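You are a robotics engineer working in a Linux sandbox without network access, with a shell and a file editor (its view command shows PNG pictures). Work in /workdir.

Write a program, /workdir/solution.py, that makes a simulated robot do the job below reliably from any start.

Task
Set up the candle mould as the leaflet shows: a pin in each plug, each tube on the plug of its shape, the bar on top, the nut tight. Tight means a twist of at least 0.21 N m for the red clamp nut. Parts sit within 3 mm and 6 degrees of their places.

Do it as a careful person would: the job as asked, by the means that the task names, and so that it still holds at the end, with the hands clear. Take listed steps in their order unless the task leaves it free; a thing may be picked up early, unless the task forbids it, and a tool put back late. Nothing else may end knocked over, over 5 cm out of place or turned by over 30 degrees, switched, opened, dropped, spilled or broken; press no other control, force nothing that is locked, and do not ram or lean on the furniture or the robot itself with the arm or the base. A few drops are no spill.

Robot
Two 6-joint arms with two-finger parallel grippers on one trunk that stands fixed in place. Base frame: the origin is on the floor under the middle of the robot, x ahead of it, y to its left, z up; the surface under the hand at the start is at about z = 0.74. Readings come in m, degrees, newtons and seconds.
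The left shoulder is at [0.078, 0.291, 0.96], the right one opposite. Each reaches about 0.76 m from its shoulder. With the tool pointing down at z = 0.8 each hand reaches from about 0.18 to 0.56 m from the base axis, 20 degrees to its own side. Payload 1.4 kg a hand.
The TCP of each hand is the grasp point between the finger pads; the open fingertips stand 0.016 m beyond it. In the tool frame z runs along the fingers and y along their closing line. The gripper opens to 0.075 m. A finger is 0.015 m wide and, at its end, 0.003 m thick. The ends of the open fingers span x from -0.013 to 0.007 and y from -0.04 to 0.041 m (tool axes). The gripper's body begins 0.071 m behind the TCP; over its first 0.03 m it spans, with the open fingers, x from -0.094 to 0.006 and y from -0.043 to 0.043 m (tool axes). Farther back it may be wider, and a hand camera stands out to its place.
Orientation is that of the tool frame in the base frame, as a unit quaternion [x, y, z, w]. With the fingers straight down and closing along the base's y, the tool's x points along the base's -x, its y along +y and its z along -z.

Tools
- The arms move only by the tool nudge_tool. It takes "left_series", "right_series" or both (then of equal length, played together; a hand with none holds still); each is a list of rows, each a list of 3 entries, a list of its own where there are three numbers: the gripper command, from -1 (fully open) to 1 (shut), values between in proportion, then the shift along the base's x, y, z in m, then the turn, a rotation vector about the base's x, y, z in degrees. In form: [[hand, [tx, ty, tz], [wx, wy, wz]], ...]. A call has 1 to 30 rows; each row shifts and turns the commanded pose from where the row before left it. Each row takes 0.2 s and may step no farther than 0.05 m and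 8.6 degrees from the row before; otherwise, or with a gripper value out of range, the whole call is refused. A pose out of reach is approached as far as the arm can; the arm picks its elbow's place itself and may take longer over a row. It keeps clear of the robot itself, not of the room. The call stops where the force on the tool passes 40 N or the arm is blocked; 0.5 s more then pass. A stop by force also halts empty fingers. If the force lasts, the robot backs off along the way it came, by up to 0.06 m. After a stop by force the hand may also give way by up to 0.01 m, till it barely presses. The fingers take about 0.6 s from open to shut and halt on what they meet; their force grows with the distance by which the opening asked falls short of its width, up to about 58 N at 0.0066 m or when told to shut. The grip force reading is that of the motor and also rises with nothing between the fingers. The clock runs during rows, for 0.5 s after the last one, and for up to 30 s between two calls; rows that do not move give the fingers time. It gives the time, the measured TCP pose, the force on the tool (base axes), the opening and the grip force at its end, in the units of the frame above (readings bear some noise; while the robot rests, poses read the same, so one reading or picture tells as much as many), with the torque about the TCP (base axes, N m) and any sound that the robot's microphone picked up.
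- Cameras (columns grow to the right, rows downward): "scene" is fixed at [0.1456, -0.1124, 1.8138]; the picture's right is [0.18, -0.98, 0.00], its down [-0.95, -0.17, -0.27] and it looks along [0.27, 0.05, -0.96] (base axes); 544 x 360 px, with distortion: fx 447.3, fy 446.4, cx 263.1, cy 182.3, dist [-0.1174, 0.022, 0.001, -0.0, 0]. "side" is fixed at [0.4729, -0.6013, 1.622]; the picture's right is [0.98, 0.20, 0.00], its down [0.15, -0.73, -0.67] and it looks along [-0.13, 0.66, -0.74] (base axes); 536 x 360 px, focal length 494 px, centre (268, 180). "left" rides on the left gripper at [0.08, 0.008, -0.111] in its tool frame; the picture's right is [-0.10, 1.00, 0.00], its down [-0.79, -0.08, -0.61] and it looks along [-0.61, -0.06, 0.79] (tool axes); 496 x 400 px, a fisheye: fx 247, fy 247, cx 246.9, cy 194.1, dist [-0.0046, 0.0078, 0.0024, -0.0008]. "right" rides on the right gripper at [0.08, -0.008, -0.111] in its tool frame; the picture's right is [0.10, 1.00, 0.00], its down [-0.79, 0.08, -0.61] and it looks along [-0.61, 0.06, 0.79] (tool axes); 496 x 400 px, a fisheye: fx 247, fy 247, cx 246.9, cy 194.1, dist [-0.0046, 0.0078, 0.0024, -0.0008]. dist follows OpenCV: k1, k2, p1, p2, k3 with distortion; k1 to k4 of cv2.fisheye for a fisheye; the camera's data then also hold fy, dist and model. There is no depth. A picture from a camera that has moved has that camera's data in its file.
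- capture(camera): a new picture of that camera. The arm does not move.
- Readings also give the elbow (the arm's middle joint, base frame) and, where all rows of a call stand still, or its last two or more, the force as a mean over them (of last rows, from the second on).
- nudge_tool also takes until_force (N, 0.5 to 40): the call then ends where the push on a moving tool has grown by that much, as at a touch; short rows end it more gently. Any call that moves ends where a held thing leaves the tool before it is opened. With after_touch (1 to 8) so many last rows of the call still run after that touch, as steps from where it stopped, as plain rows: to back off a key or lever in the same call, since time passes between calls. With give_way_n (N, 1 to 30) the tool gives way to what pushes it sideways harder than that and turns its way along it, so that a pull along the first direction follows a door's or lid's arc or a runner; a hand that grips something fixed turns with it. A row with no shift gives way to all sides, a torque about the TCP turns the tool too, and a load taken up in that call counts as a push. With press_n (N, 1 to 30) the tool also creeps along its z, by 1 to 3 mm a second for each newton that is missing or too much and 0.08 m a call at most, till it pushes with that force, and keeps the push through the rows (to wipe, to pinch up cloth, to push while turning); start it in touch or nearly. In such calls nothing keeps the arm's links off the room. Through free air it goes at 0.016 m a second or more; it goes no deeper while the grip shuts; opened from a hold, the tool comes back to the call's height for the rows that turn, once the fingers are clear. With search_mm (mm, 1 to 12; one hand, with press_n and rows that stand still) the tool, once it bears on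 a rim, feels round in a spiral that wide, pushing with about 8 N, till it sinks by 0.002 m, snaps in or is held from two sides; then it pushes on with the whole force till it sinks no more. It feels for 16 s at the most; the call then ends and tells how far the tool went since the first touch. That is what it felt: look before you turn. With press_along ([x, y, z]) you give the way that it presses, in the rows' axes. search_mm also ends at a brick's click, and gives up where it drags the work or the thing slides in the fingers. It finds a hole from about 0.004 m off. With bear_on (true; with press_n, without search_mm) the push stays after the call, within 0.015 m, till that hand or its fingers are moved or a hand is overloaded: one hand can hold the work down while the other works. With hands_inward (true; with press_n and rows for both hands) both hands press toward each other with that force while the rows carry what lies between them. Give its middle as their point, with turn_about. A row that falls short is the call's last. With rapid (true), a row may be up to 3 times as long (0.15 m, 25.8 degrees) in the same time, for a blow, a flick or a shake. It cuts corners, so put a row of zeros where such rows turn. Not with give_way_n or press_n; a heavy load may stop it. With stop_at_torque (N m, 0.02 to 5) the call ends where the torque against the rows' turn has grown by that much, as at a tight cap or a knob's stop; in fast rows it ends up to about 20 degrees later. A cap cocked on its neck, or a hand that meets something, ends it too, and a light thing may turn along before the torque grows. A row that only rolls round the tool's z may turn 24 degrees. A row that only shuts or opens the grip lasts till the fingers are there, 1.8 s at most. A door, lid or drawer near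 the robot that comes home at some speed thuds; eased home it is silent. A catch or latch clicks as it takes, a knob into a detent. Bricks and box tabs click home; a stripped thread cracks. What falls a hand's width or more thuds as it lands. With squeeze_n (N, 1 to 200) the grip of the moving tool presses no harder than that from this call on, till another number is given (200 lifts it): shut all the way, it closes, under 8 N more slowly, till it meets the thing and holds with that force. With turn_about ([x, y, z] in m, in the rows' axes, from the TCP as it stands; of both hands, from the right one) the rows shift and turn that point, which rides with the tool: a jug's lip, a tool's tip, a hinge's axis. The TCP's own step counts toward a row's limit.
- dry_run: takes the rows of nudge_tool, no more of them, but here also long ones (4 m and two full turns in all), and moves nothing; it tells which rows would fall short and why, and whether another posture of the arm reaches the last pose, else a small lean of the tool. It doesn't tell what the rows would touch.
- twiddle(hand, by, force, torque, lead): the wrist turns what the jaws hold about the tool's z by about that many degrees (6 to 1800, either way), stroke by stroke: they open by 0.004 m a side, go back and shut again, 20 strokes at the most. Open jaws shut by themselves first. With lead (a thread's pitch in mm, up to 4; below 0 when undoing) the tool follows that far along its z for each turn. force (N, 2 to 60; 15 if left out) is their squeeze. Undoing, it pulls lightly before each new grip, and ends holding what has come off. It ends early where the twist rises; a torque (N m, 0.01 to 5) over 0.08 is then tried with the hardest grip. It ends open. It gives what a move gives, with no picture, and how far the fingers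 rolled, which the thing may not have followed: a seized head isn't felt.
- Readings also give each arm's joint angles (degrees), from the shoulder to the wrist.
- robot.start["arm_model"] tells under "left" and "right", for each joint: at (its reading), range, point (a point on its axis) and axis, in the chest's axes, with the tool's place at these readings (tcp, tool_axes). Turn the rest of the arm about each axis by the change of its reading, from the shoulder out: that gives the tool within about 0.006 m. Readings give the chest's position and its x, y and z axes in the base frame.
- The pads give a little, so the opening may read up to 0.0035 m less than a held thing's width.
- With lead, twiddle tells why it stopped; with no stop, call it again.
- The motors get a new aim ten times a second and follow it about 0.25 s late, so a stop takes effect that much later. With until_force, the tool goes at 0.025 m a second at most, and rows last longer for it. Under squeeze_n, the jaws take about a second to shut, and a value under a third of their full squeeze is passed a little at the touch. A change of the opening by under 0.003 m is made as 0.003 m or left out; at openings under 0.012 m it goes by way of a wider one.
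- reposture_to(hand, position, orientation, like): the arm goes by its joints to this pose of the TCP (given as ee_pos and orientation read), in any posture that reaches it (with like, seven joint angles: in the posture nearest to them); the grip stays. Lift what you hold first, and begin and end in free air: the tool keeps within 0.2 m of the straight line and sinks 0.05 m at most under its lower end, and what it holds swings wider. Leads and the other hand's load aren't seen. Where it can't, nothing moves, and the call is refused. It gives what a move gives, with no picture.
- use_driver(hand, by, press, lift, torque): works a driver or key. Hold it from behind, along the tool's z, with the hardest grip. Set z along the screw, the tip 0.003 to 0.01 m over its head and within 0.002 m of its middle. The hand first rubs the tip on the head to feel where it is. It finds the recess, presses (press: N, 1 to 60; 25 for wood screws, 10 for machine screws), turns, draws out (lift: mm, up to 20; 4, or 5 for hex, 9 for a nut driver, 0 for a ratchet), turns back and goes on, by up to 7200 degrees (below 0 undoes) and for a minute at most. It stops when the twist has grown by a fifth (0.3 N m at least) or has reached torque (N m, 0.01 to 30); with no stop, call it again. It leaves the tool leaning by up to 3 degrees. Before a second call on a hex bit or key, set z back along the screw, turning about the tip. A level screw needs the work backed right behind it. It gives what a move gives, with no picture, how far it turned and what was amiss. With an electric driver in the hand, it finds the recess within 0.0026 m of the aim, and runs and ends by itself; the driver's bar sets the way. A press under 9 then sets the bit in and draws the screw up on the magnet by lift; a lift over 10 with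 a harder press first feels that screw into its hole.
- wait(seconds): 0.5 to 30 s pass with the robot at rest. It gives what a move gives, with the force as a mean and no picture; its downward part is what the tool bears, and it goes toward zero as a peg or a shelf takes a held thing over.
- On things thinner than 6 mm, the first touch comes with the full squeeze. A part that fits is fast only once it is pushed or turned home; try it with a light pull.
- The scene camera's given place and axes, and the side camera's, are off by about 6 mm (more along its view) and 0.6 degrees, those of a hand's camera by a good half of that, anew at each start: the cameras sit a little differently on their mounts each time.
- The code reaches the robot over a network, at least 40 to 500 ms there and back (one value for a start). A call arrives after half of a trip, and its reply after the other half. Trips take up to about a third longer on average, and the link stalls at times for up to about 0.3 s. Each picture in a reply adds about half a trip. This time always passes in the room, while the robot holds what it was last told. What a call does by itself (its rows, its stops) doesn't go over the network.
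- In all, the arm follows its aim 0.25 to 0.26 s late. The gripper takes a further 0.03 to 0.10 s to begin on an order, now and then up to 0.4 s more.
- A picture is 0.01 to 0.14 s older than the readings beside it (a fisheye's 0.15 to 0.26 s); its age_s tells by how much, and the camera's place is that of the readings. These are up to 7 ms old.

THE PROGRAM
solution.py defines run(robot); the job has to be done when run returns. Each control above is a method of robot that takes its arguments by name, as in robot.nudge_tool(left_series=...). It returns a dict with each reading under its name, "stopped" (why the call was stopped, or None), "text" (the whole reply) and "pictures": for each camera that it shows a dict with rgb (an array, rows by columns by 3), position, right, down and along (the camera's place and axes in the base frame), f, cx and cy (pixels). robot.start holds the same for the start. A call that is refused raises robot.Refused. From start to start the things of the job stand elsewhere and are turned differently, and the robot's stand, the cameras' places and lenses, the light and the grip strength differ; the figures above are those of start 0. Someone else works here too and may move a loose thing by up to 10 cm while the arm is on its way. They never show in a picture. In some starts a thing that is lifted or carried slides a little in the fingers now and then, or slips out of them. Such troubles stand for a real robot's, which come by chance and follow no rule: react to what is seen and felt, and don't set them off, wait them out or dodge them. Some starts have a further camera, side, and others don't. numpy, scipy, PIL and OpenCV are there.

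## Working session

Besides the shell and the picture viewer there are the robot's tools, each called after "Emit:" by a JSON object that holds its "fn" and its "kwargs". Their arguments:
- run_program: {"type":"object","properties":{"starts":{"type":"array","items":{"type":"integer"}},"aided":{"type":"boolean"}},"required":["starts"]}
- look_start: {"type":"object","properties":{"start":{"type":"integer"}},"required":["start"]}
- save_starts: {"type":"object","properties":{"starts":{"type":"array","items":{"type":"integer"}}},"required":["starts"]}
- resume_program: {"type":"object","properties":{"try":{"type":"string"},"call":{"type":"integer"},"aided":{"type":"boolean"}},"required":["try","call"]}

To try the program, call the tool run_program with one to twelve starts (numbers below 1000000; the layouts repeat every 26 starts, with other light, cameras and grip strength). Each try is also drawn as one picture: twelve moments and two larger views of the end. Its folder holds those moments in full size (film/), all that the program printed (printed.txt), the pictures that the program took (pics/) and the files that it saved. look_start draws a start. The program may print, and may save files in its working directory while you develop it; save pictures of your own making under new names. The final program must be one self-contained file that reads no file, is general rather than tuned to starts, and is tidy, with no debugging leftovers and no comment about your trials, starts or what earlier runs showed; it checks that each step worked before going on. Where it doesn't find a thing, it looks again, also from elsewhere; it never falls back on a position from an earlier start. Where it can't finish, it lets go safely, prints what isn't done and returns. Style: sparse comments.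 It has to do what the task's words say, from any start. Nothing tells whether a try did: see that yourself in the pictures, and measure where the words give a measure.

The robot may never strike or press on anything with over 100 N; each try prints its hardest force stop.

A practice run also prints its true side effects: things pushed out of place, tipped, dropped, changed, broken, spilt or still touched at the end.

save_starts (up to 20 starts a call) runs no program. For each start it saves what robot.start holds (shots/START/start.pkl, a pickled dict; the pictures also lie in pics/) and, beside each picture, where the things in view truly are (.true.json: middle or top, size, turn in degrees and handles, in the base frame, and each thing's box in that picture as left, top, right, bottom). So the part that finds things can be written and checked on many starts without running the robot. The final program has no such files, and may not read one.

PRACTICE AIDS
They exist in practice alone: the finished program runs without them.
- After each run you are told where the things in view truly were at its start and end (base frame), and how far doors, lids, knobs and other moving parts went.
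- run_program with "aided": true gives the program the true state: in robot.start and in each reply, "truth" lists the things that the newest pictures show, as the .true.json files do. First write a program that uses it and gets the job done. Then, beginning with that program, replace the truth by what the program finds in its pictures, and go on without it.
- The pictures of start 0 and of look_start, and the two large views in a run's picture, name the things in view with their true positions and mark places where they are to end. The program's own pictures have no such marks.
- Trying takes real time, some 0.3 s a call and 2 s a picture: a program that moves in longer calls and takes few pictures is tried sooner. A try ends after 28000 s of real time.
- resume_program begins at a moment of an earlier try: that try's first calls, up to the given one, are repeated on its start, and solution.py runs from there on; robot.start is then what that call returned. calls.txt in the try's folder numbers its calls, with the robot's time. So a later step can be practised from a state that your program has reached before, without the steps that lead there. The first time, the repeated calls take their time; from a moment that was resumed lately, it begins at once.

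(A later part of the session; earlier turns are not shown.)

```bash
cd /workdir; cat > dev/kin.py <<'E'
import numpy as np
from scipy.spatial.transform import Rotation as Rot
def rv(v): return Rot.from_rotvec(v).as_matrix()
class Kin:
    def __init__(s,start,side):
        m=start['arm_model'][side]; k=[0,1,3,4,5,6]
        s.at=np.radians(m['at'])[k]; s.lim=np.radians(m['range'])[k]
        c=np.array(start['chest position'])
        s.pt=np.array(m['point'])[k]+c; s.ax=np.array(m['axis'])[k]; s.ax/=np.linalg.norm(s.ax,axis=1)[:,None]
        s.p0=np.array(m['tcp'])+c; s.R0=Rot.from_matrix(np.array(m['tool_axes']).T).as_matrix()
    def fk(s,q,jac=False):
        R=np.eye(3); t=np.zeros(3); A=[];P=[]
        for i in range(6):
            A.append(R@s.ax[i]); P.append(R@s.pt[i]+t)
            Ri=rv(s.ax[i]*(q[i]-s.at[i])); t=R@(s.pt[i]-Ri@s.pt[i])+t; R=R@Ri
        p=R@s.p0+t; R=R@s.R0
        if not jac: return p,R
        A=np.array(A);P=np.array(P)
        return p,R,np.vstack([np.cross(A,p-P).T,A.T])
    def ik(s,p,R,q):
        q=q.copy()
        for i in range(30):
            a,B,J=s.fk(q,True)
            e=np.r_[p-a,Rot.from_matrix(R@B.T).as_rotvec()]
            if np.abs(e).max()<1e-7: break
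            q+=np.clip(np.linalg.solve(J,e),-.3,.3)
        return q
E
cat > dev/a1.py <<'E'
import pickle,sys; from kin import *
np.set_printoptions(precision=2,suppress=True,linewidth=200)
log=pickle.load(open('../runs/005_start0/log.pkl','rb'))
s=log[0][2]; K=Kin(s,'left')
p=np.array(s['left_ee_pos']); R=Rot.from_quat(s['left_orientation']).as_matrix()
out=[]
for i,(rows,k,r) in enumerate(log):
    for g,t,w in rows: p=p+t; R=rv(np.radians(w))@R
    q=np.radians(r['left_joint angles'])[[0,1,3,4,5,6]]
    pm=np.array(r['left_ee_pos']); Rm=Rot.from_quat(r['left_orientation']).as_matrix()
    a,B,J=K.fk(q,True)
    qc=K.ik(p,R,q); qm=K.ik(pm,Rm,q)
    tau=J.T@np.r_[r['left_ft_force'],r['left_wrist_torque']]
    out.append(np.r_[np.degrees(qc),np.degrees(qm),tau])
    if i<40 or i>200: print(i,r['time'],'fkerr',(a-pm)*1e3,'e',(pm-p)*1e3,'qe',np.degrees(qm-qc),'tau',tau)
np.save('/tmp/id.npy',out)
E
cd dev; python3 a1.py; python3 -c "import matplotlib" 
```

```text
0 0.0 fkerr [-0.31 -0.01 -0.13] e [0. 0. 0.] qe [0. 0. 0. 0. 0. 0.] tau [-0.25  0.    0.05  0.03  0.13 -0.01]
1 2.0 fkerr [0.09 0.2  0.04] e [-2.9 -0.4  2.2] qe [ 0.21 -1.1   1.26 -0.49  0.12  0.33] tau [ 0.23  0.86  2.16  1.72  0.   -0.06]
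2 3.9 fkerr [ 0.08  0.06 -0.02] e [-2.5 -0.4  2.2] qe [ 0.15 -1.04  1.17 -0.49  0.01  0.27] tau [ 0.01  1.13  2.12  1.48  0.04 -0.07]
3 6.8 fkerr [ 0.19 -0.28  0.35] e [-2.2 -0.2  2.2] qe [ 0.12 -1.12  1.27 -0.63  0.05  0.35] tau [ 0.5   0.65  1.75  1.41 -0.14 -0.02]
4 8.0 fkerr [-0.26 -0.25  0.13] e [-1.1 -0.3  1.3] qe [ 0.09 -0.82  0.99 -0.64  0.05  0.21] tau [ 0.05  0.78  1.59  1.17  0.06 -0.06]
5 9.1 fkerr [ 0.41 -0.24 -0.2 ] e [-1.8 -0.2  1.5] qe [ 0.11 -1.02  1.29 -0.74  0.05  0.23] tau [ 0.38  0.94  1.91  1.41 -0.09  0.01]
6 10.2 fkerr [-0.18  0.04 -0.42] e [-1.2 -1.2  2.6] qe [ 0.22 -0.91  0.83 -0.51  0.09  0.34] tau [ 0.24  0.79  1.81  1.44 -0.04 -0.03]
7 11.4 fkerr [-0.15 -0.03 -0.15] e [-1.9 -1.6  2.9] qe [ 0.3  -1.06  1.04 -0.55  0.09  0.41] tau [ 0.35  0.86  1.81  1.37 -0.09 -0.01]
8 12.5 fkerr [ 0.17  0.29 -0.62] e [-1.8 -1.2  3.1] qe [ 0.23 -0.95  0.83 -0.35  0.05  0.34] tau [ 0.51  0.74  1.57  1.21 -0.13 -0.02]
9 13.7 fkerr [ 0.08 -0.25 -0.08] e [-1.7 -1.3  2.3] qe [ 0.23 -0.93  0.98 -0.52  0.05  0.35] tau [ 0.39  1.    2.47  2.06 -0.08 -0.09]
10 14.8 fkerr [ 0.22  0.26 -0.52] e [-2.3 -1.6  2.4] qe [ 0.29 -1.08  1.22 -0.61  0.05  0.41] tau [-0.12  0.58  1.33  1.09  0.09 -0.07]
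11 15.8 fkerr [ 0.08 -0.56  0.29] e [-1.9 -1.5  2.3] qe [ 0.28 -1.12  1.31 -0.77  0.08  0.39] tau [ 0.01  0.65  1.36  1.07  0.02 -0.06]
12 16.9 fkerr [ 0.16 -0.69  0.47] e [ 0.4 -1.5  2.5] qe [ 0.18 -0.46  0.12 -0.24  0.08  0.3 ] tau [ 0.3   0.42  0.79  0.58 -0.12  0.04]
13 18.0 fkerr [-0.16 -0.55  0.23] e [ 1.2 -1.1  0.8] qe [ 0.1   0.17 -0.52  0.13  0.08  0.21] tau [-0.26 -0.43 -0.7  -0.49  0.07  0.05]
14 19.2 fkerr [ 0.14 -0.1   0.2 ] e [ 0.2 -0.6 -2.2] qe [ 0.12  0.77 -0.74  0.51  0.17  0.23] tau [-0.18 -0.52 -1.84 -1.69 -0.01  0.15]
15 20.4 fkerr [ 0.05 -0.15 -0.19] e [-0.7  0.5 -4.7] qe [-0.03  0.94 -0.37  0.4   0.02  0.08] tau [-0.04 -0.6  -2.07 -1.89 -0.11  0.16]
16 21.5 fkerr [-0.13 -0.29 -0.48] e [-0.6 -0.2 -4.4] qe [ 0.07  0.91 -0.4   0.36  0.06  0.07] tau [-0.1  -0.96 -2.03 -1.56 -0.02  0.12]
17 22.6 fkerr [0.06 0.37 0.12] e [-0.5  0.5 -4.5] qe [-0.02  0.87 -0.3   0.3   0.06 -0.02] tau [-0.25 -0.86 -1.84 -1.41  0.09  0.06]
18 23.7 fkerr [-0.26 -0.35 -0.11] e [-0.8  1.4 -4.8] qe [-0.12  0.7   0.05  0.11  0.06 -0.12] tau [-0.44 -0.59 -1.63 -1.37  0.13  0.06]
19 24.8 fkerr [0.36 0.21 0.15] e [-0.7  1.3 -4.1] qe [-0.1   0.74 -0.17  0.29  0.05 -0.21] tau [-0.43 -0.96 -2.31 -1.83  0.09  0.04]
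20 25.9 fkerr [ 0.38 -0.42 -0.34] e [-0.7  1.9 -3.9] qe [-0.16  0.56  0.08  0.13  0.09 -0.27] tau [-0.32 -0.41 -1.35 -1.16  0.08  0.07]
21 27.0 fkerr [-0.35 -0.11 -0.19] e [-0.5  2.5 -4.2] qe [-0.26  0.68 -0.03  0.22  0.05 -0.37] tau [-0.47 -0.41 -1.29 -1.06  0.2  -0.  ]
22 28.1 fkerr [ 0.13  0.15 -0.54] e [-0.   2.6 -4.1] qe [-0.29  0.8  -0.24  0.32  0.05 -0.41] tau [ 0.09 -0.66 -1.51 -1.12 -0.08  0.07]
23 29.2 fkerr [-0.04 -0.25 -0.05] e [-0.4  2.4 -4. ] qe [-0.24  0.59  0.06  0.11  0.09 -0.35] tau [-0.21 -0.75 -1.78 -1.33  0.06  0.02]
24 30.4 fkerr [ 0.28 -0.14 -0.18] e [ 0.2  2.6 -3.9] qe [-0.29  0.72 -0.17  0.21  0.09 -0.41] tau [ 0.05 -0.69 -1.48 -1.06 -0.08  0.01]
25 31.4 fkerr [ 0.08 -0.22 -0.03] e [-0.7  2.3 -4.5] qe [-0.23  0.65  0.1   0.12  0.05 -0.34] tau [-0.38 -0.74 -1.59 -1.11  0.15  0.01]
26 32.5 fkerr [0.04 0.43 0.09] e [-0.1  2.1 -4.4] qe [-0.23  0.82 -0.18  0.23  0.05 -0.35] tau [-0.54 -0.53 -1.36 -1.03  0.18 -0.01]
27 33.7 fkerr [0.07 0.13 0.09] e [ 0.2  2.3 -4. ] qe [-0.3   0.7  -0.1   0.12 -0.02 -0.42] tau [-0.31 -0.83 -2.15 -1.64  0.07  0.08]
28 34.8 fkerr [ 0.15 -0.12  0.23] e [-2.3  2.7 -4.5] qe [-0.22  0.35  0.62  0.01  0.01 -0.34] tau [-0.49  0.43  0.26 -0.04  0.26 -0.09]
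29 35.9 fkerr [ 0.19 -0.23  0.26] e [-3.5  2.5 -3.8] qe [-0.15 -0.21  1.32 -0.39 -0.02 -0.27] tau [ 0.1   0.49  0.91  0.61  0.   -0.03]
30 37.0 fkerr [ 0.05 -0.26 -0.32] e [-1.2  1.   0.7] qe [-0.03 -0.62  0.81 -0.4   0.08 -0.14] tau [-0.09  1.27  2.49  1.69  0.15 -0.14]
31 38.1 fkerr [ 0.02  0.03 -0.39] e [-0.9  0.6  3.1] qe [ 0.01 -0.94  0.73 -0.37  0.09 -0.1 ] tau [-0.01  0.54  1.65  1.34  0.09 -0.1 ]
32 39.3 fkerr [0.39 0.1  0.09] e [-1.2  0.5  1.9] qe [ 0.02 -0.88  0.93 -0.52  0.05 -0.09] tau [-0.01  0.23  1.43  1.33  0.06 -0.08]
33 40.4 fkerr [ 0.1   0.12 -0.05] e [-1.6 -0.   1.4] qe [ 0.09 -0.94  1.15 -0.68  0.05  0.09] tau [ 0.32  0.75  1.57  1.12 -0.06 -0.06]
34 41.5 fkerr [0.33 0.08 0.29] e [-0.6 -0.4  2.1] qe [ 0.11 -0.79  0.73 -0.52  0.09  0.11] tau [ 0.16  0.38  1.35  1.17 -0.03 -0.  ]
35 42.6 fkerr [-0.19  0.07 -0.24] e [-1.2 -0.7  2. ] qe [ 0.15 -0.81  0.8  -0.47  0.05  0.26] tau [ 0.5   0.94  1.81  1.26 -0.15  0.02]
36 43.7 fkerr [-0.12 -0.01 -0.14] e [-1.  -1.9  1.9] qe [ 0.29 -0.64  0.56 -0.39  0.05  0.4 ] tau [ 0.28  0.94  2.15  1.64 -0.06 -0.04]
37 44.8 fkerr [ 0.25 -0.43  0.07] e [ 0.2 -1.6  2. ] qe [ 0.2  -0.5   0.27 -0.36  0.09  0.43] tau [ 0.16  0.14  0.36  0.28 -0.06  0.05]
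38 45.9 fkerr [ 0.07  0.05 -0.07] e [ 0.5 -2.5  2.2] qe [ 0.29 -0.21 -0.23 -0.03  0.05  0.41] tau [ 0.27  0.3   0.16 -0.04 -0.11  0.05]
39 47.0 fkerr [ 0.23 -0.41 -0.14] e [ 1.5 -2.   2.2] qe [ 0.2  -0.12 -0.39 -0.07  0.08  0.32] tau [ 0.15 -0.48 -0.38 -0.08 -0.11  0.06]
201 258.2 fkerr [-0.21 -0.61 -0.02] e [ 3.29  0.96 -3.92] qe [-0.36 -5.13  9.39 -7.8   0.04  1.21] tau [ 0.51  0.97  1.76  1.35 -0.1  -0.11]
202 260.3 fkerr [ 0.24 -0.35 -0.06] e [-2.94  5.77 -3.05] qe [-0.92 -2.7   5.48 -3.22 -0.32  2.05] tau [ 0.09 -0.53 -0.86 -0.63 -0.03  0.12]
203 262.5 fkerr [-0.05  0.07 -0.25] e [-5.03  1.38 -8.06] qe [-0.44 -0.8   3.15 -2.02 -0.84  0.92] tau [ 0.15 -0.18 -1.32 -1.18 -0.08  0.04]
204 264.6 fkerr [-0.21 -0.28 -0.07] e [-4.71  4.46 -2.68] qe [-0.98 -2.98  5.37 -3.44 -1.34  1.22] tau [-0.45  1.05  1.87  1.23  0.22 -0.18]
205 266.7 fkerr [ 0.41  0.25 -0.14] e [-4.6   2.51 -0.59] qe [-0.37 -3.35  5.91 -3.61 -0.01  2.2 ] tau [0.28 0.76 1.57 1.27 0.01 0.04]
206 268.8 fkerr [-0.    0.09 -0.54] e [-3.96  2.27 -7.1 ] qe [-0.42 -0.87  3.15 -1.81 -0.33  1.32] tau [ 0.2  -0.64 -1.51 -1.17 -0.13  0.08]
207 270.9 fkerr [0.31 0.05 0.38] e [-4.53  4.22 -7.22] qe [-0.98 -1.12  3.42 -2.23 -1.06  1.87] tau [-0.17 -0.59 -1.73 -1.27  0.01  0.08]
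208 272.7 fkerr [ 0.06  0.09 -0.1 ] e [-2.61 -0.64 -5.7 ] qe [ -0.12 -10.24  19.35 -13.26  -0.07   2.92] tau [-0.23  0.69  1.58  1.39  0.17 -0.08]
209 274.7 fkerr [-0.26  0.04 -0.5 ] e [ -7.51   4.78 -10.55] qe [-0.52 -3.31  7.55 -5.08 -0.26  2.19] tau [-0.09 -0.64 -1.57 -1.16  0.04 -0.  ]
210 276.8 fkerr [ 0.29 -0.18 -0.1 ] e [-10.72   3.82  -4.54] qe [-0.11 -6.14 10.94 -7.04  0.24  2.25] tau [ 0.05  0.6   1.6   1.25  0.1  -0.19]
211 279.0 fkerr [-0.13 -0.36  0.09] e [ -9.76   3.97 -10.69] qe [-0.52 -3.21  7.35 -5.09 -0.6   1.98] tau [-0.35 -0.43 -1.12 -0.75  0.08  0.02]
212 281.1 fkerr [ 0.03 -0.03 -0.25] e [-9.88  2.42 -5.84] qe [-0.29 -5.1   8.9  -6.1  -0.04  2.94] tau [ 0.03  0.85  1.51  0.86  0.11 -0.03]
213 283.2 fkerr [ 0.    0.08 -0.31] e [-13.21   3.58  -5.41] qe [-0.62 -4.57  8.55 -5.03 -0.96  2.87] tau [-0.23  0.93  1.7   1.12  0.05 -0.02]
214 285.3 fkerr [ 0.2  -0.19  0.45] e [-8.84  2.73 -5.42] qe [-0.32 -7.45 14.14 -9.08 -0.07  2.7 ] tau [ 0.32  1.02  1.79  1.37 -0.03  0.02]
215 287.4 fkerr [ 0.1  -0.33 -0.33] e [ -9.11   3.35 -11.37] qe [-0.36 -4.47 10.08 -6.54 -0.08  2.16] tau [-0.01 -0.43 -1.32 -1.13 -0.01  0.05]
216 289.6 fkerr [ 0.63 -0.09  0.59] e [ -9.04   4.85 -11.76] qe [-0.65 -3.3   7.88 -5.44 -0.25  2.85] tau [-0.07  0.17 -0.22 -0.32  0.03  0.03]
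217 291.7 fkerr [ 0.1  -0.01  0.02] e [-9.26  0.69 -5.16] qe [-0.1  -5.15  9.64 -6.5  -0.43  1.94] tau [ 0.4   0.54  1.61  1.34 -0.13 -0.13]
218 293.8 fkerr [0.22 0.02 0.29] e [-9.83  4.65 -5.99] qe [-0.56 -7.76 14.53 -9.09 -0.55  2.31] tau [ 0.37  0.79  1.46  1.09 -0.13 -0.12]
219 295.9 fkerr [ 0.3  -0.09  0.21] e [-10.23   2.43 -11.85] qe [ 0.01 -4.82 10.76 -6.79  0.29  2.79] tau [-0.04 -0.56 -1.44 -1.18  0.01  0.15]
220 298.0 fkerr [-0.11  0.24 -0.25] e [ -7.14   6.27 -12.36] qe [-0.73 -3.29  8.21 -5.67  0.13  3.02] tau [-0.25 -0.1  -1.43 -1.39  0.06  0.14]
221 300.1 fkerr [0.04 0.41 0.03] e [-6.12  0.72 -6.71] qe [-0.29 -4.53  8.59 -6.67 -0.67  2.09] tau [-0.21 -0.65 -0.84 -0.43  0.07 -0.08]
222 302.2 fkerr [ 0.02 -0.05  0.14] e [-8.71  2.9  -5.11] qe [-0.14 -5.56 10.38 -6.98  0.37  2.95] tau [ 0.22  1.08  1.56  0.94 -0.02 -0.04]
223 304.4 fkerr [ 0.1   0.04 -0.35] e [ -9.23   2.81 -12.48] qe [-0.3  -3.13  7.66 -5.14  0.    2.81] tau [ 0.14 -0.71 -1.64 -1.15 -0.07  0.12]
224 306.4 fkerr [ 0.16  0.31 -0.25] e [-7.98  6.05 -5.84] qe [-0.78 -6.13 11.48 -7.71 -0.04  2.91] tau [-0.    0.66  1.77  1.45  0.17 -0.09]
225 308.6 fkerr [-0.    0.08 -0.41] e [-7.94  1.82 -9.98] qe [-0.75 -2.81  6.78 -4.66 -1.22  2.66] tau [-0.09 -0.47 -1.52 -1.17 -0.1   0.12]
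226 310.8 fkerr [0.41 0.13 0.31] e [-10.57   5.02  -5.32] qe [-0.74 -4.76  9.06 -5.64 -1.1   1.75] tau [-0.22  0.65  1.46  1.15  0.14 -0.17]
227 312.9 fkerr [ 0.07  0.03 -0.04] e [ -8.12   3.94 -12.39] qe [-0.24 -3.1   7.93 -5.37  0.26  1.99] tau [-0.33 -0.34 -0.97 -0.77  0.14  0.02]
228 315.1 fkerr [ 0.18 -0.43 -0.22] e [ -9.45   2.89 -11.2 ] qe [-0.49 -3.39  8.01 -5.57 -0.6   2.99] tau [-0.23 -0.79 -1.73 -1.21  0.02  0.09]
229 317.3 fkerr [ 0.05 -0.68  0.25] e [-10.61   3.94 -15.05] qe [-0.41 -3.34  8.78 -5.98 -0.05  2.61] tau [ 0.13  0.47  0.2  -0.14 -0.01  0.04]
230 319.3 fkerr [0.01 0.11 0.12] e [ -6.95   2.58 -12.55] qe [-0.48 -3.24  7.81 -5.83 -0.19  2.52] tau [ 0.25 -0.06 -0.58 -0.59 -0.09  0.09]
231 321.5 fkerr [-0.35 -0.24 -0.51] e [-9.19  3.94 -7.34] qe [-0.57 -4.12  7.92 -5.28 -0.82  2.22] tau [-0.23 -0.1  -0.4  -0.34  0.05 -0.01]Traceback (most recent call last):
  File "<string>", line 1, in <module>
    import matplotlib
ModuleNotFoundError: No module named 'matplotlib'
```

```bash
cd /workdir/dev; cat > plot.py <<'E'
import numpy as np, cv2
COL=[(200,0,0),(0,0,220),(0,150,0),(200,0,200),(0,150,200),(0,0,0)]
def plot(series,w=1400,h=220,title=''):
    im=np.full((h,w,3),255,np.uint8)
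    series=[(np.arange(len(s)),np.array(s)) if not isinstance(s,tuple) else s for s in series]
    X=np.concatenate([s[0] for s in series]);Y=np.concatenate([s[1] for s in series])
    x0,x1,y0,y1=np.nanmin(X),np.nanmax(X),np.nanmin(Y),np.nanmax(Y)
    f=lambda x,y:(int(50+(x-x0)/(x1-x0+1e-12)*(w-60)),int(h-15-(y-y0)/(y1-y0+1e-12)*(h-30)))
    for y in np.linspace(y0,y1,5):
        cv2.line(im,f(x0,y),f(x1,y),(220,220,220)); cv2.putText(im,'%.2f'%y,(0,f(x0,y)[1]+4),0,.4,(0,0,0))
    for k,(x,y) in enumerate(series):
        P=[f(a,b) for a,b in zip(x,y) if np.isfinite(b)]
        for a,b in zip(P,P[1:]): cv2.line(im,a,b,COL[k%6],1,cv2.LINE_AA)
        for a in P: cv2.circle(im,a,2,COL[k%6],-1)
    cv2.putText(im,title,(60,12),0,.45,(0,0,0))
    return im
E
python3 -c "
from plot import *
d=np.load('/tmp/id.npy')[:172]
cv2.imwrite('/tmp/a.png',np.vstack([plot([d[1:,6+j]-d[1:,j],np.sign(np.diff(d[:,j]))*.1],h=170,title='J%d q-qc ; sign dqc'%(j+1)) for j in range(6)]))
"; grep -c . ../runs/005_start0/calls.txt
```

```text
231
```

View /tmp/a.png

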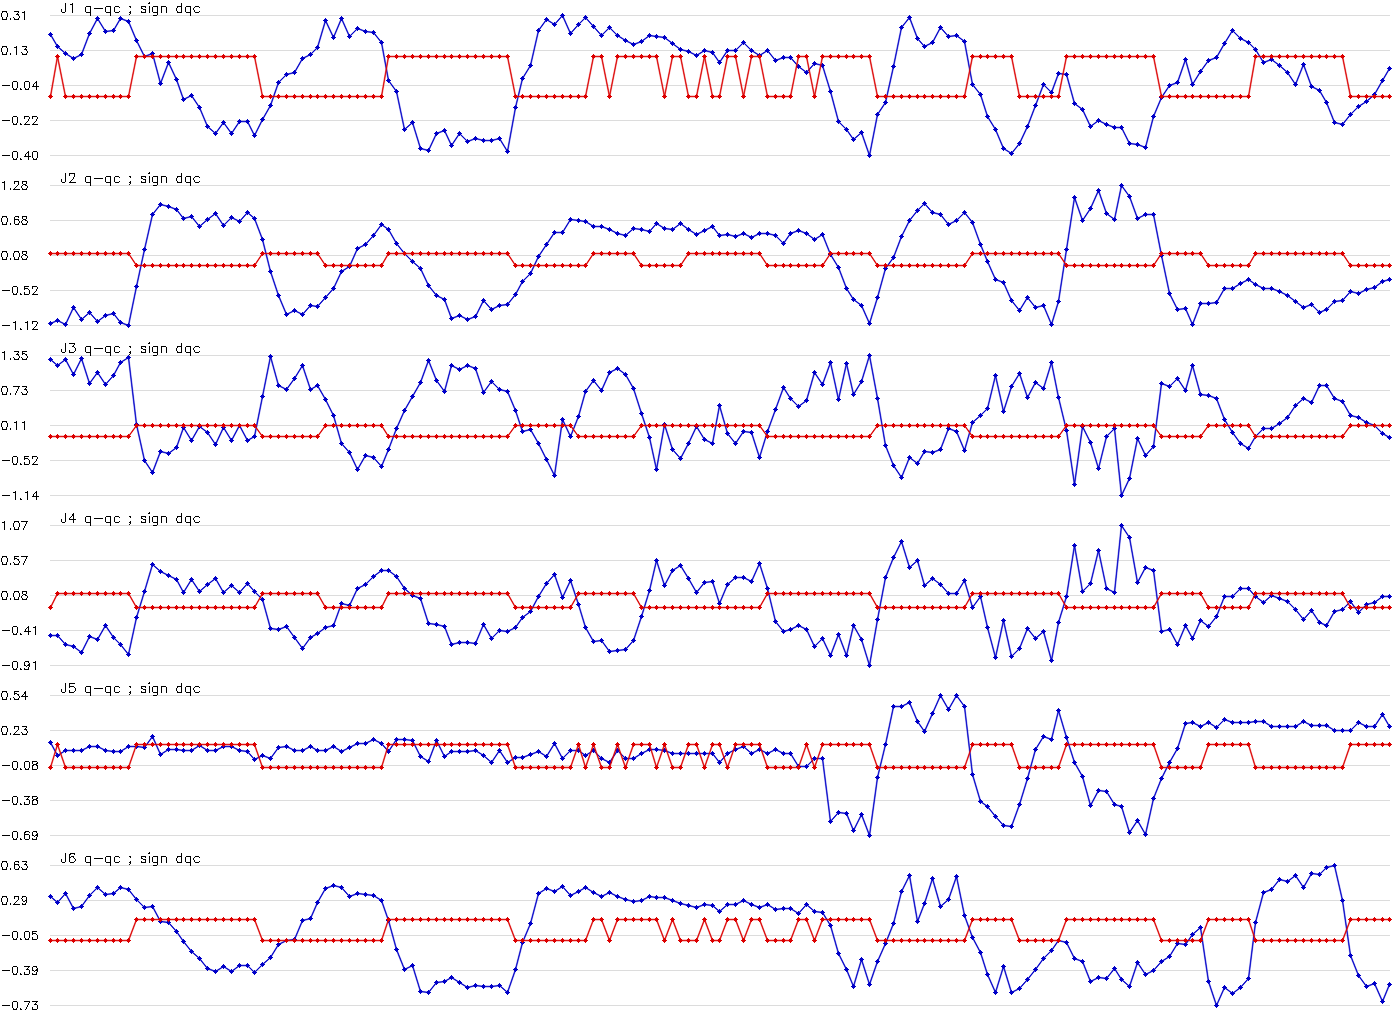

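```bash
cd /workdir/dev; cat >> kin.py <<'E'
def fuse(K,r,side):
    q0=np.radians(r[side+'_joint angles'])[[0,1,3,4,5,6]]
    pm=np.array(r[side+'_ee_pos']); Rm=Rot.from_quat(r[side+'_orientation']).as_matrix()
    a,B,J=K.fk(q0,True)
    e=np.r_[pm-a,Rot.from_matrix(Rm@B.T).as_rotvec()]
    w=np.r_[[1/1e-4]*3,[1/8e-4]*3]
    A=np.vstack([J*w[:,None],np.eye(6)/6e-4]); b=np.r_[e*w,np.zeros(6)]
    return q0+np.linalg.lstsq(A,b,rcond=None)[0]
E
sed -i 's/qm=K.ik(pm,Rm,q)/qm=fuse(K,r,"left")/; s/if i<40 or i>200: print/if 0: print/' a1.py; python3 a1.py; python3 -c "
from plot import *
d=np.load('/tmp/id.npy')[:172]
cv2.imwrite('/tmp/a.png',np.vstack([plot([d[1:,6+j]-d[1:,j],np.clip(np.diff(d[:,j]),-.5,.5),d[1:,12+j]*(.3 if j<4 else 1)],h=170,title='J%d q-qc (blue); dqc (red); tau (green)'%(j+1)) for j in range(6)]))
"
```

```text
(no output)
```

View /tmp/a.png

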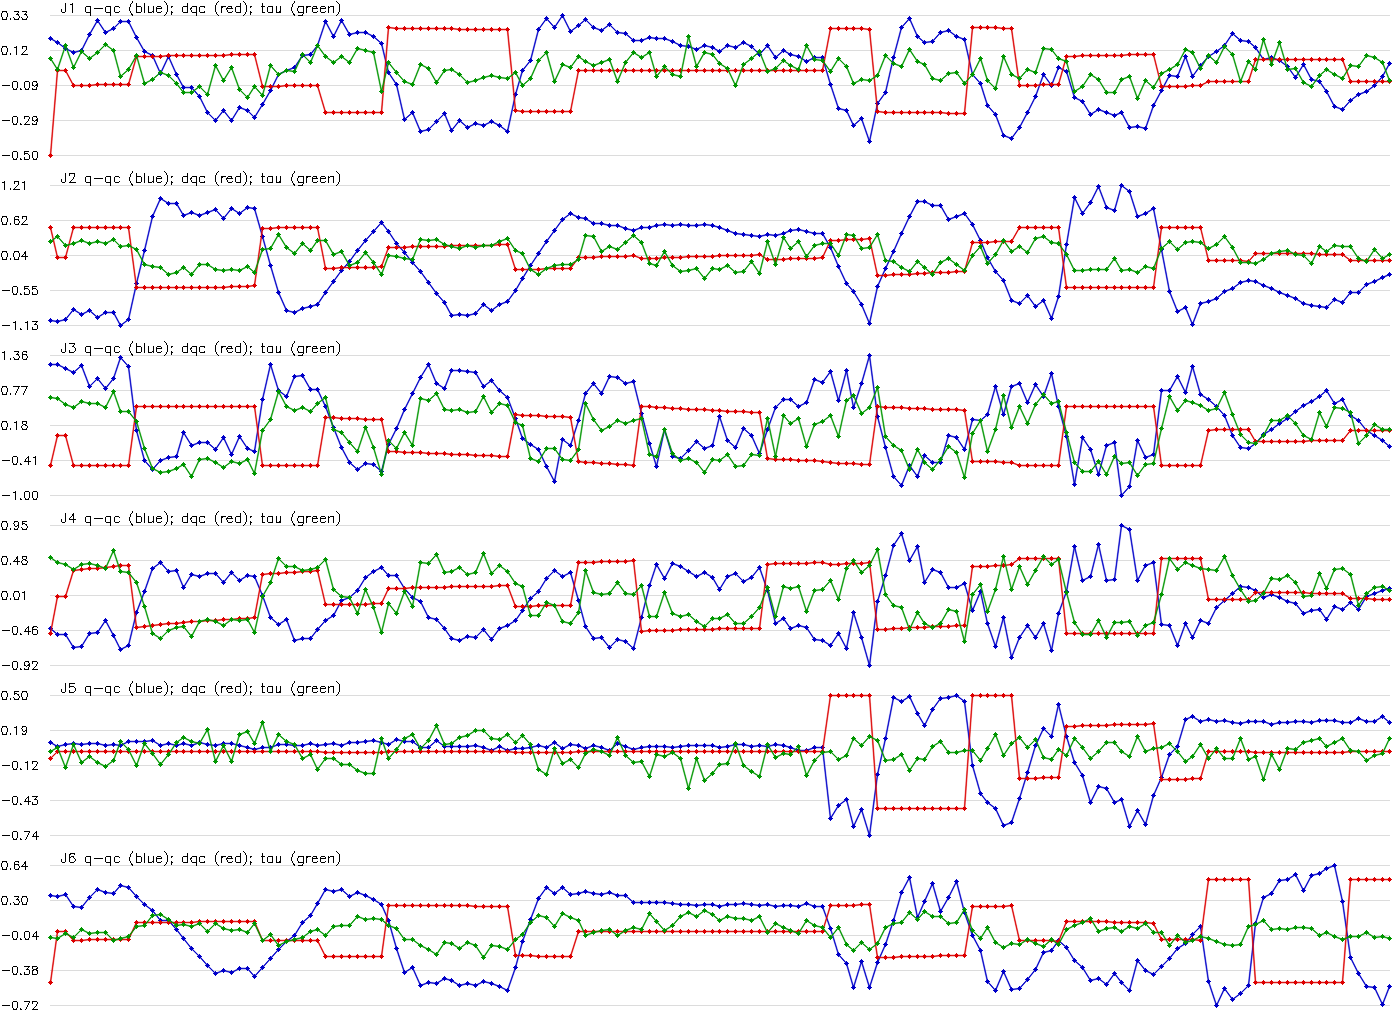

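```bash
cd /workdir/dev; cat > cam.py <<'E'
import numpy as np, cv2, json, pickle, glob
from scipy.spatial.transform import Rotation as Rot
class View:
    def __init__(s,p):
        s.rgb=np.asarray(p['rgb']); s.h,s.w=s.rgb.shape[:2]
        s.pos=np.array(p['position'],float)
        s.R=Rot.from_matrix(np.array([p['right'],p['down'],p['along']],float).T).as_matrix()
        s.f=np.array([p['f'],p.get('fy',p['f'])]); s.c=np.array([p['cx'],p['cy']])
        s.fish=p.get('model')=='fisheye'; s.k=np.array(p.get('dist',np.zeros(5)),float)
    def lens(s,X):
        k=s.k
        if s.fish:
            r=np.hypot(X[...,0],X[...,1])+1e-12; t=np.arctan2(r,X[...,2]); u=t*t
            xy=X[...,:2]*(t*(1+u*(k[0]+u*(k[1]+u*(k[2]+u*k[3]))))/r)[...,None]
        else:
            xy=X[...,:2]/np.maximum(X[...,2:],1e-3); x,y=xy[...,0],xy[...,1]; u=np.minimum(x*x+y*y,1.5)
            g=1+u*(k[0]+u*(k[1]+u*k[4]))
            xy=np.stack([x*g+2*k[2]*x*y+k[3]*(u+2*x*x),y*g+k[2]*(u+2*y*y)+2*k[3]*x*y],-1)
        return xy*s.f+s.c
    def px(s,P): return s.lens((np.asarray(P)-s.pos)@s.R)
    def ray(s,uv):
        uv=np.asarray(uv,float); xy=(uv-s.c)/s.f; g=xy.copy()
        for _ in range(12):
            if s.fish:
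                t=np.linalg.norm(g,axis=-1,keepdims=True)+1e-12; X=np.concatenate([g/t*np.sin(t),np.cos(t)],-1)
            else: X=np.concatenate([g,np.ones_like(g[...,:1])],-1)
            g=g+xy-(s.lens(X)-s.c)/s.f
        return X/np.linalg.norm(X,axis=-1,keepdims=True)@s.R.T
    def at_z(s,uv,z):
        d=s.ray(uv); return s.pos+d*((z-s.pos[2])/d[...,2:])
def load(path):
    p=json.load(open(path+'.json')); p['rgb']=cv2.imread(path+'.png')[...,::-1].copy(); return p
def truth(s):
    th={}
    for f in glob.glob(f'/workdir/shots/{s}/pics/*.true.json'):
        for t in json.load(open(f))['things']: th[(t['name'],tuple(t['centre']))]=t
    return list(th.values())
E
python3 - <<'E'
from cam import *
rows=[]
names=['round mould tube','square mould tube','oval mould tube','hexagonal mould tube','red clamp nut']
for n in names:
    ims=[]
    for s in range(26):
        v=View(load(f'../shots/{s}/pics/000_scene'))
        t=[t for t in truth(s) if t['name']==n][0]
        u=v.px(t['centre'])
        im=cv2.getRectSubPix(v.rgb,(46,46),tuple(map(float,u)))
        ims.append(cv2.resize(im,None,fx=3,fy=3,interpolation=cv2.INTER_CUBIC))
    rows+= [np.hstack(ims[:13]),np.hstack(ims[13:])]
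cv2.imwrite('/tmp/a.png',np.vstack(rows)[...,::-1])
E
```

```text
(no output)
```

View /tmp/a.png

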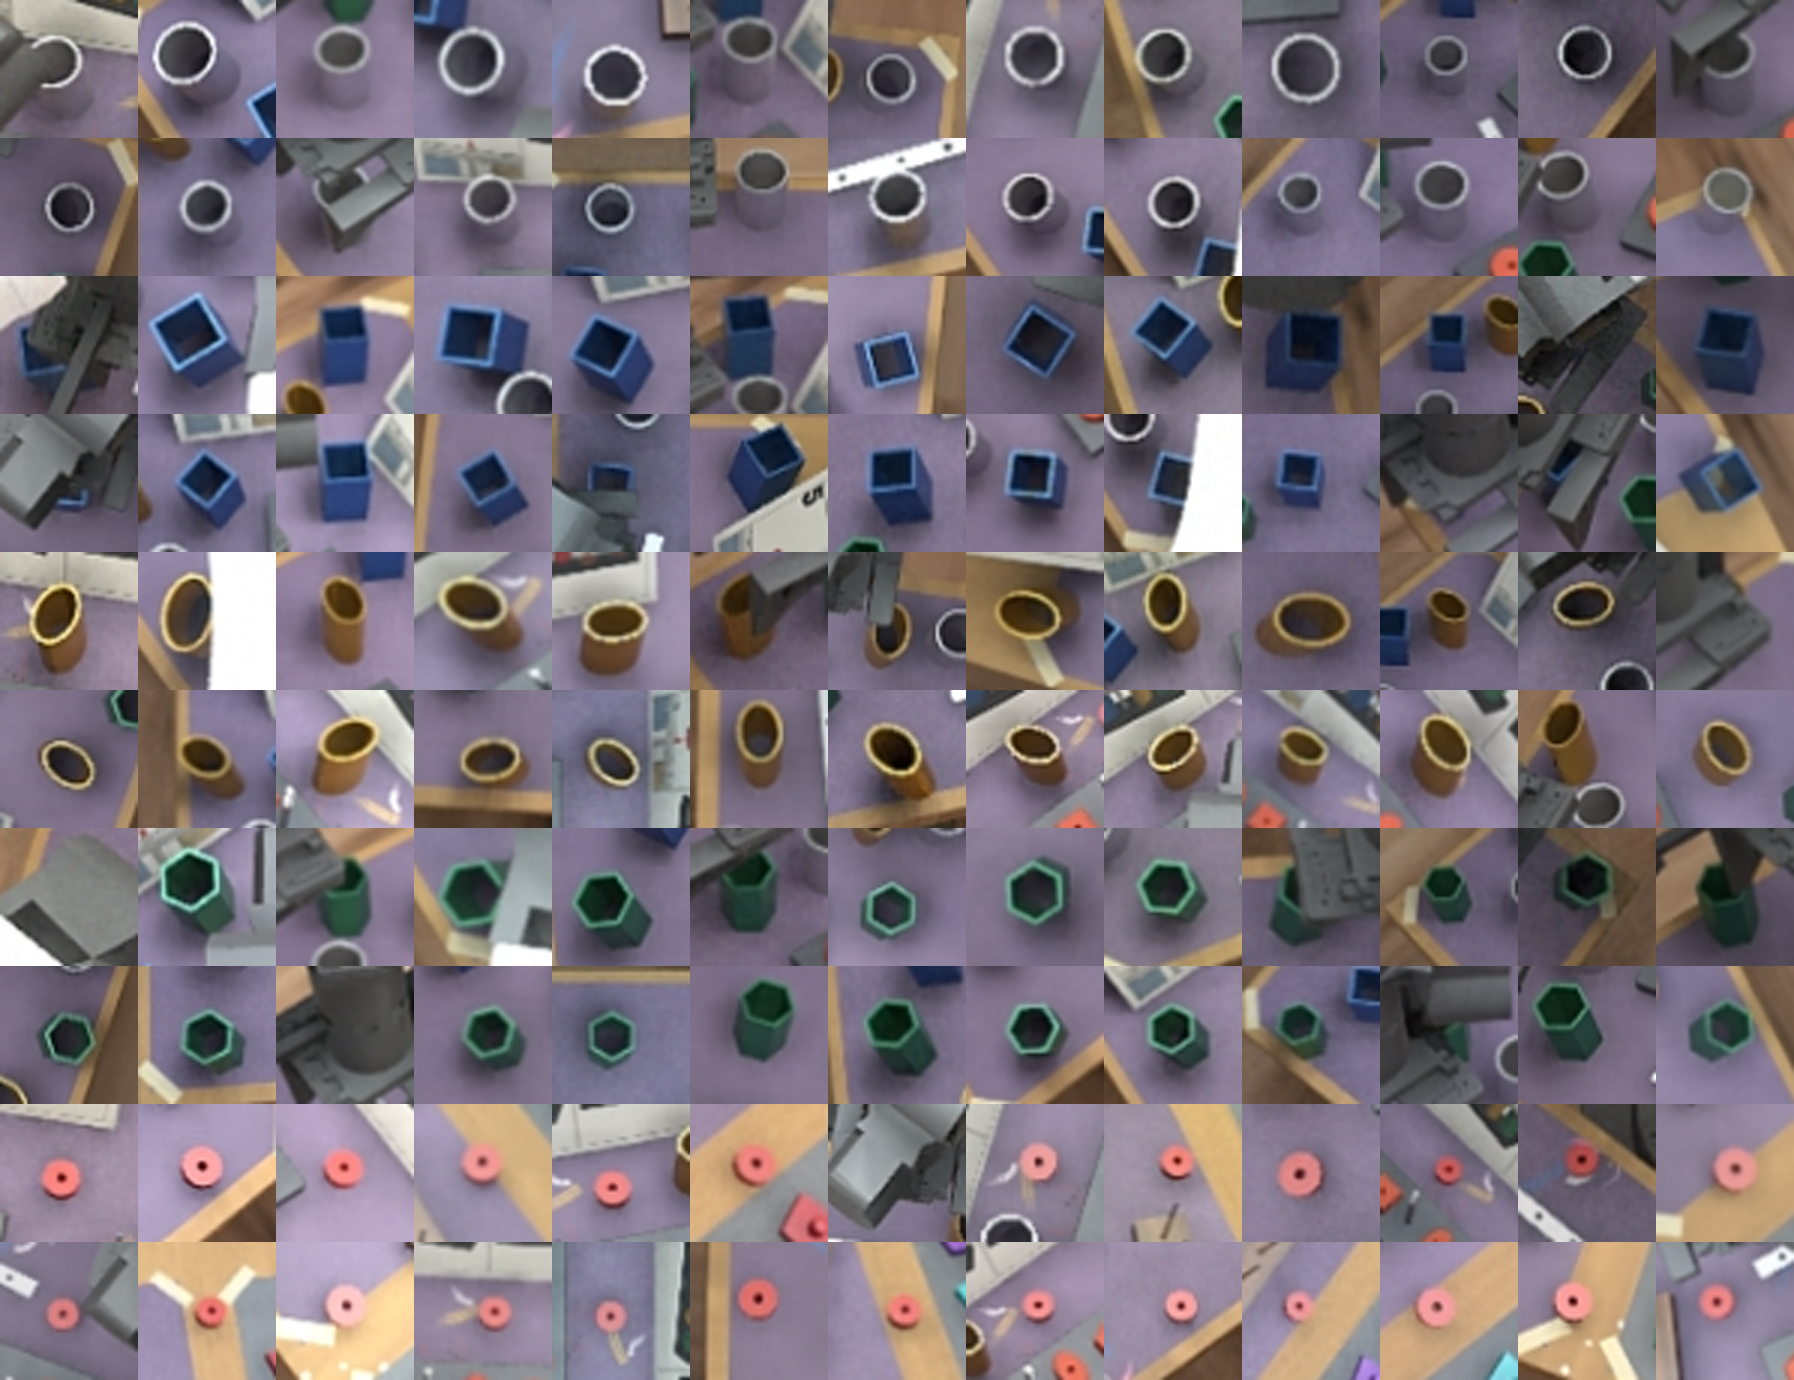

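```bash
cd /workdir; grep -o "{'name': 'leaflet'[^}]*}" runs/004_start0/printed.txt | sort | uniq | head -2; python3 - <<'E'
import json,glob
seen=set()
for f in glob.glob('shots/*/pics/*.true.json'):
    for t in json.load(open(f))['things']:
        if t['name'] not in seen and 'tile' not in t['name']: seen.add(t['name']); print(t)
E
cd dev; cat > b1.py <<'E'
from cam import *
import itertools
def red_blobs(v,z):
    im=cv2.GaussianBlur(v.rgb,(0,0),.7).astype(float); r,g,b=im[...,0],im[...,1],im[...,2]
    m=((r-g)>0.28*r+10)&(g-b<0.45*(r-g))&(b-g<.25*(r-g))&(r>90)
    n,lab,st,c=cv2.connectedComponentsWithStats(m.astype(np.uint8))
    out=[]
    for i in range(1,n):
        if st[i,4]<12: continue
        P=v.at_z(c[i]+[[0,0],[1,0],[0,1]],z)
        a=st[i,4]*np.linalg.norm(np.cross(P[1]-P[0],P[2]-P[0]))
        out.append((P[0],a))
    return out
def find_base(v):
    B=np.array([p[:2] for p,a in red_blobs(v,.76) if 4e-4<a<2.6e-3 and .2<p[0]<.9 and abs(p[1])<.6])
    best=None
    for i,j in itertools.permutations(range(len(B)),2):
        d=B[j]-B[i]; L=np.linalg.norm(d)
        if d[1]<0 or abs(L-.2)>.015: continue
        c=(B[i]+B[j])/2; e=d/L
        err=sum(np.linalg.norm(B-(c+k*e),axis=1).min() for k in(-.045,.045))
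        if err<.015 and(best is None or err<best[0]): best=(err,c,np.degrees(np.arctan2(e[1],e[0])),L)
    return best
if __name__=='__main__':
  for s in range(26):
    v=View(load(f'../shots/{s}/pics/000_scene'))
    print(s,find_base(v),[t['centre'] for t in truth(s) if 'base' in t['name']])
E
python3 b1.py
```

```text
{'name': 'leaflet', 'centre': [0.711, 0.145, 0.873], 'size': [0.42, 0.193, 0.265], 'yaw': -90.0, 'tilt': 0, 'foot_top_z': [0.74, 1.005]}
{'name': 'wick pin', 'centre': [0.44, -0.191, 0.793], 'size': [0.004, 0.004, 0.09], 'yaw': -96.0, 'tilt': 2, 'foot_top_z': [0.748, 0.838]}
{'name': 'round mould tube', 'centre': [0.472, 0.197, 0.775], 'size': [0.046, 0.046, 0.07], 'yaw': -5.0, 'tilt': 0, 'foot_top_z': [0.74, 0.81], 'box': [233, 241, 255, 276]}
{'name': 'square mould tube', 'centre': [0.542, 0.207, 0.775], 'size': [0.042, 0.042, 0.07], 'yaw': -42.0, 'tilt': 0, 'foot_top_z': [0.74, 0.81], 'box': [203, 232, 228, 270]}
{'name': 'oval mould tube', 'centre': [0.619, 0.004, 0.775], 'size': [0.036, 0.053, 0.07], 'yaw': 122.0, 'tilt': 0, 'foot_top_z': [0.74, 0.81], 'box': [220, 175, 241, 204]}
{'name': 'hexagonal mould tube', 'centre': [0.384, 0.259, 0.775], 'size': [0.043, 0.05, 0.07], 'yaw': -27.0, 'tilt': 0, 'foot_top_z': [0.74, 0.81], 'box': [255, 273, 277, 312]}
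{'name': 'wick bar', 'centre': [0.374, -0.087, 0.745], 'size': [0.256, 0.018, 0.01], 'yaw': -98.0, 'tilt': 0, 'foot_top_z': [0.74, 0.75], 'box': [300, 188, 343, 237]}
{'name': 'red clamp nut', 'centre': [0.477, -0.28, 0.747], 'size': [0.032, 0.032, 0.015], 'yaw': -178.0, 'tilt': 0, 'foot_top_z': [0.74, 0.755], 'box': [315, 150, 326, 158]}
{'name': 'candle mould base', 'centre': [0.53, -0.005, 0.796], 'size': [0.27, 0.08, 0.112], 'yaw': -90.0, 'tilt': 0, 'foot_top_z': [0.74, 0.852], 'box': [183, 206, 302, 290]}
{'name': 'wick pin block', 'centre': [0.43, -0.153, 0.753], 'size': [0.05, 0.15, 0.026], 'yaw': -99.0, 'tilt': 0, 'foot_top_z': [0.74, 0.766], 'box': [252, 258, 322, 297]}
{'name': 'leaflet', 'centre': [0.685, 0.034, 0.873], 'size': [0.42, 0.193, 0.265], 'yaw': -92.0, 'tilt': 0, 'foot_top_z': [0.74, 1.005], 'box': [275, 77, 404, 211]}
0 None [[0.48, 0.145, 0.796]]
1 None [[0.48, -0.055, 0.796]]
2 (np.float64(0.0019795181296957862), array([0.53205441, 0.04918211]), np.float64(90.15285645027126), np.float64(0.20027727574623555)) []
3 (np.float64(0.001389241571055572), array([ 0.53572702, -0.00792077]), np.float64(90.49237091102768), np.float64(0.2013667860786046)) []
4 (np.float64(0.002137956002950034), array([0.58257365, 0.06043868]), np.float64(44.52877640007151), np.float64(0.2002002011901384)) []
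5 (np.float64(0.0007587514535378976), array([0.48125219, 0.0569379 ]), np.float64(90.37611062097473), np.float64(0.20388687527283242)) []
6 (np.float64(0.0021782029599918284), array([0.49506794, 0.0374138 ]), np.float64(89.87579108228896), np.float64(0.1991675347441253)) [[0.48, 0.045, 0.796]]
7 (np.float64(0.004303397079262475), array([0.47875252, 0.03535005]), np.float64(89.83011565547797), np.float64(0.20223063290581011)) [[0.48, 0.045, 0.796]]
8 (np.float64(0.0006621023270682965), array([ 0.48849824, -0.01023403]), np.float64(90.18780942103682), np.float64(0.20422763091800628)) []
9 (np.float64(0.0015393292735731573), array([0.48104528, 0.03847837]), np.float64(89.6001333475468), np.float64(0.200720271738184)) [[0.48, 0.045, 0.796]]
10 (np.float64(0.002310270884917521), array([ 0.53265295, -0.00174235]), np.float64(90.04303841053408), np.float64(0.20254235084963906)) []
11 (np.float64(0.0019832340154200116), array([0.47339678, 0.03318433]), np.float64(90.33667461854121), np.float64(0.20144431207905417)) [[0.48, 0.045, 0.796]]
12 (np.float64(0.0020538530053145422), array([0.48459825, 0.09413642]), np.float64(90.81127008535773), np.float64(0.19961725544350836)) [[0.48, 0.095, 0.796]]
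13 (np.float64(0.001459718723230544), array([0.53637711, 0.09087697]), np.float64(90.41690715093101), np.float64(0.20214961568783626)) [[0.53, 0.095, 0.796]]
14 (np.float64(0.001388179689571953), array([ 0.52588922, -0.01006736]), np.float64(90.79224057051871), np.float64(0.20050529314371213)) []
15 (np.float64(0.0019524714508858988), array([0.48257344, 0.0479926 ]), np.float64(90.09913557105355), np.float64(0.20066854141817714)) [[0.48, 0.045, 0.796]]
16 (np.float64(0.001615227324821162), array([0.47883969, 0.03302873]), np.float64(90.54595555586671), np.float64(0.20155197246541384)) []
17 (np.float64(0.0015700861944556107), array([0.46984418, 0.03909321]), np.float64(90.24075646959247), np.float64(0.19983374694695202)) []
18 (np.float64(0.0016380835746407378), array([0.53401433, 0.20850856]), np.float64(89.71593750997566), np.float64(0.20534112295660478)) []
19 (np.float64(0.001843086394188093), array([ 0.58063608, -0.02840861]), np.float64(45.20691635133802), np.float64(0.20225435055756105)) []
20 (np.float64(0.0010503973397563765), array([ 0.53276318, -0.01106658]), np.float64(90.05511243623235), np.float64(0.2020782708862441)) []
21 None []
22 (np.float64(0.00276442886752216), array([0.47699587, 0.05690315]), np.float64(89.96132023063873), np.float64(0.19948107867398066)) []
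23 (np.float64(0.0016560412644450865), array([0.52782598, 0.00343416]), np.float64(89.23339398070074), np.float64(0.20148607537122282)) [[0.53, -0.005, 0.796]]
24 (np.float64(0.001146750597158487), array([0.53964348, 0.11474793]), np.float64(89.31743582906222), np.float64(0.20509676078103137)) []
25 (np.float64(0.0012921400542070865), array([ 0.47173876, -0.00839069]), np.float64(89.496981752869), np.float64(0.20219450260439795)) [[0.48, -0.005, 0.796]]
```

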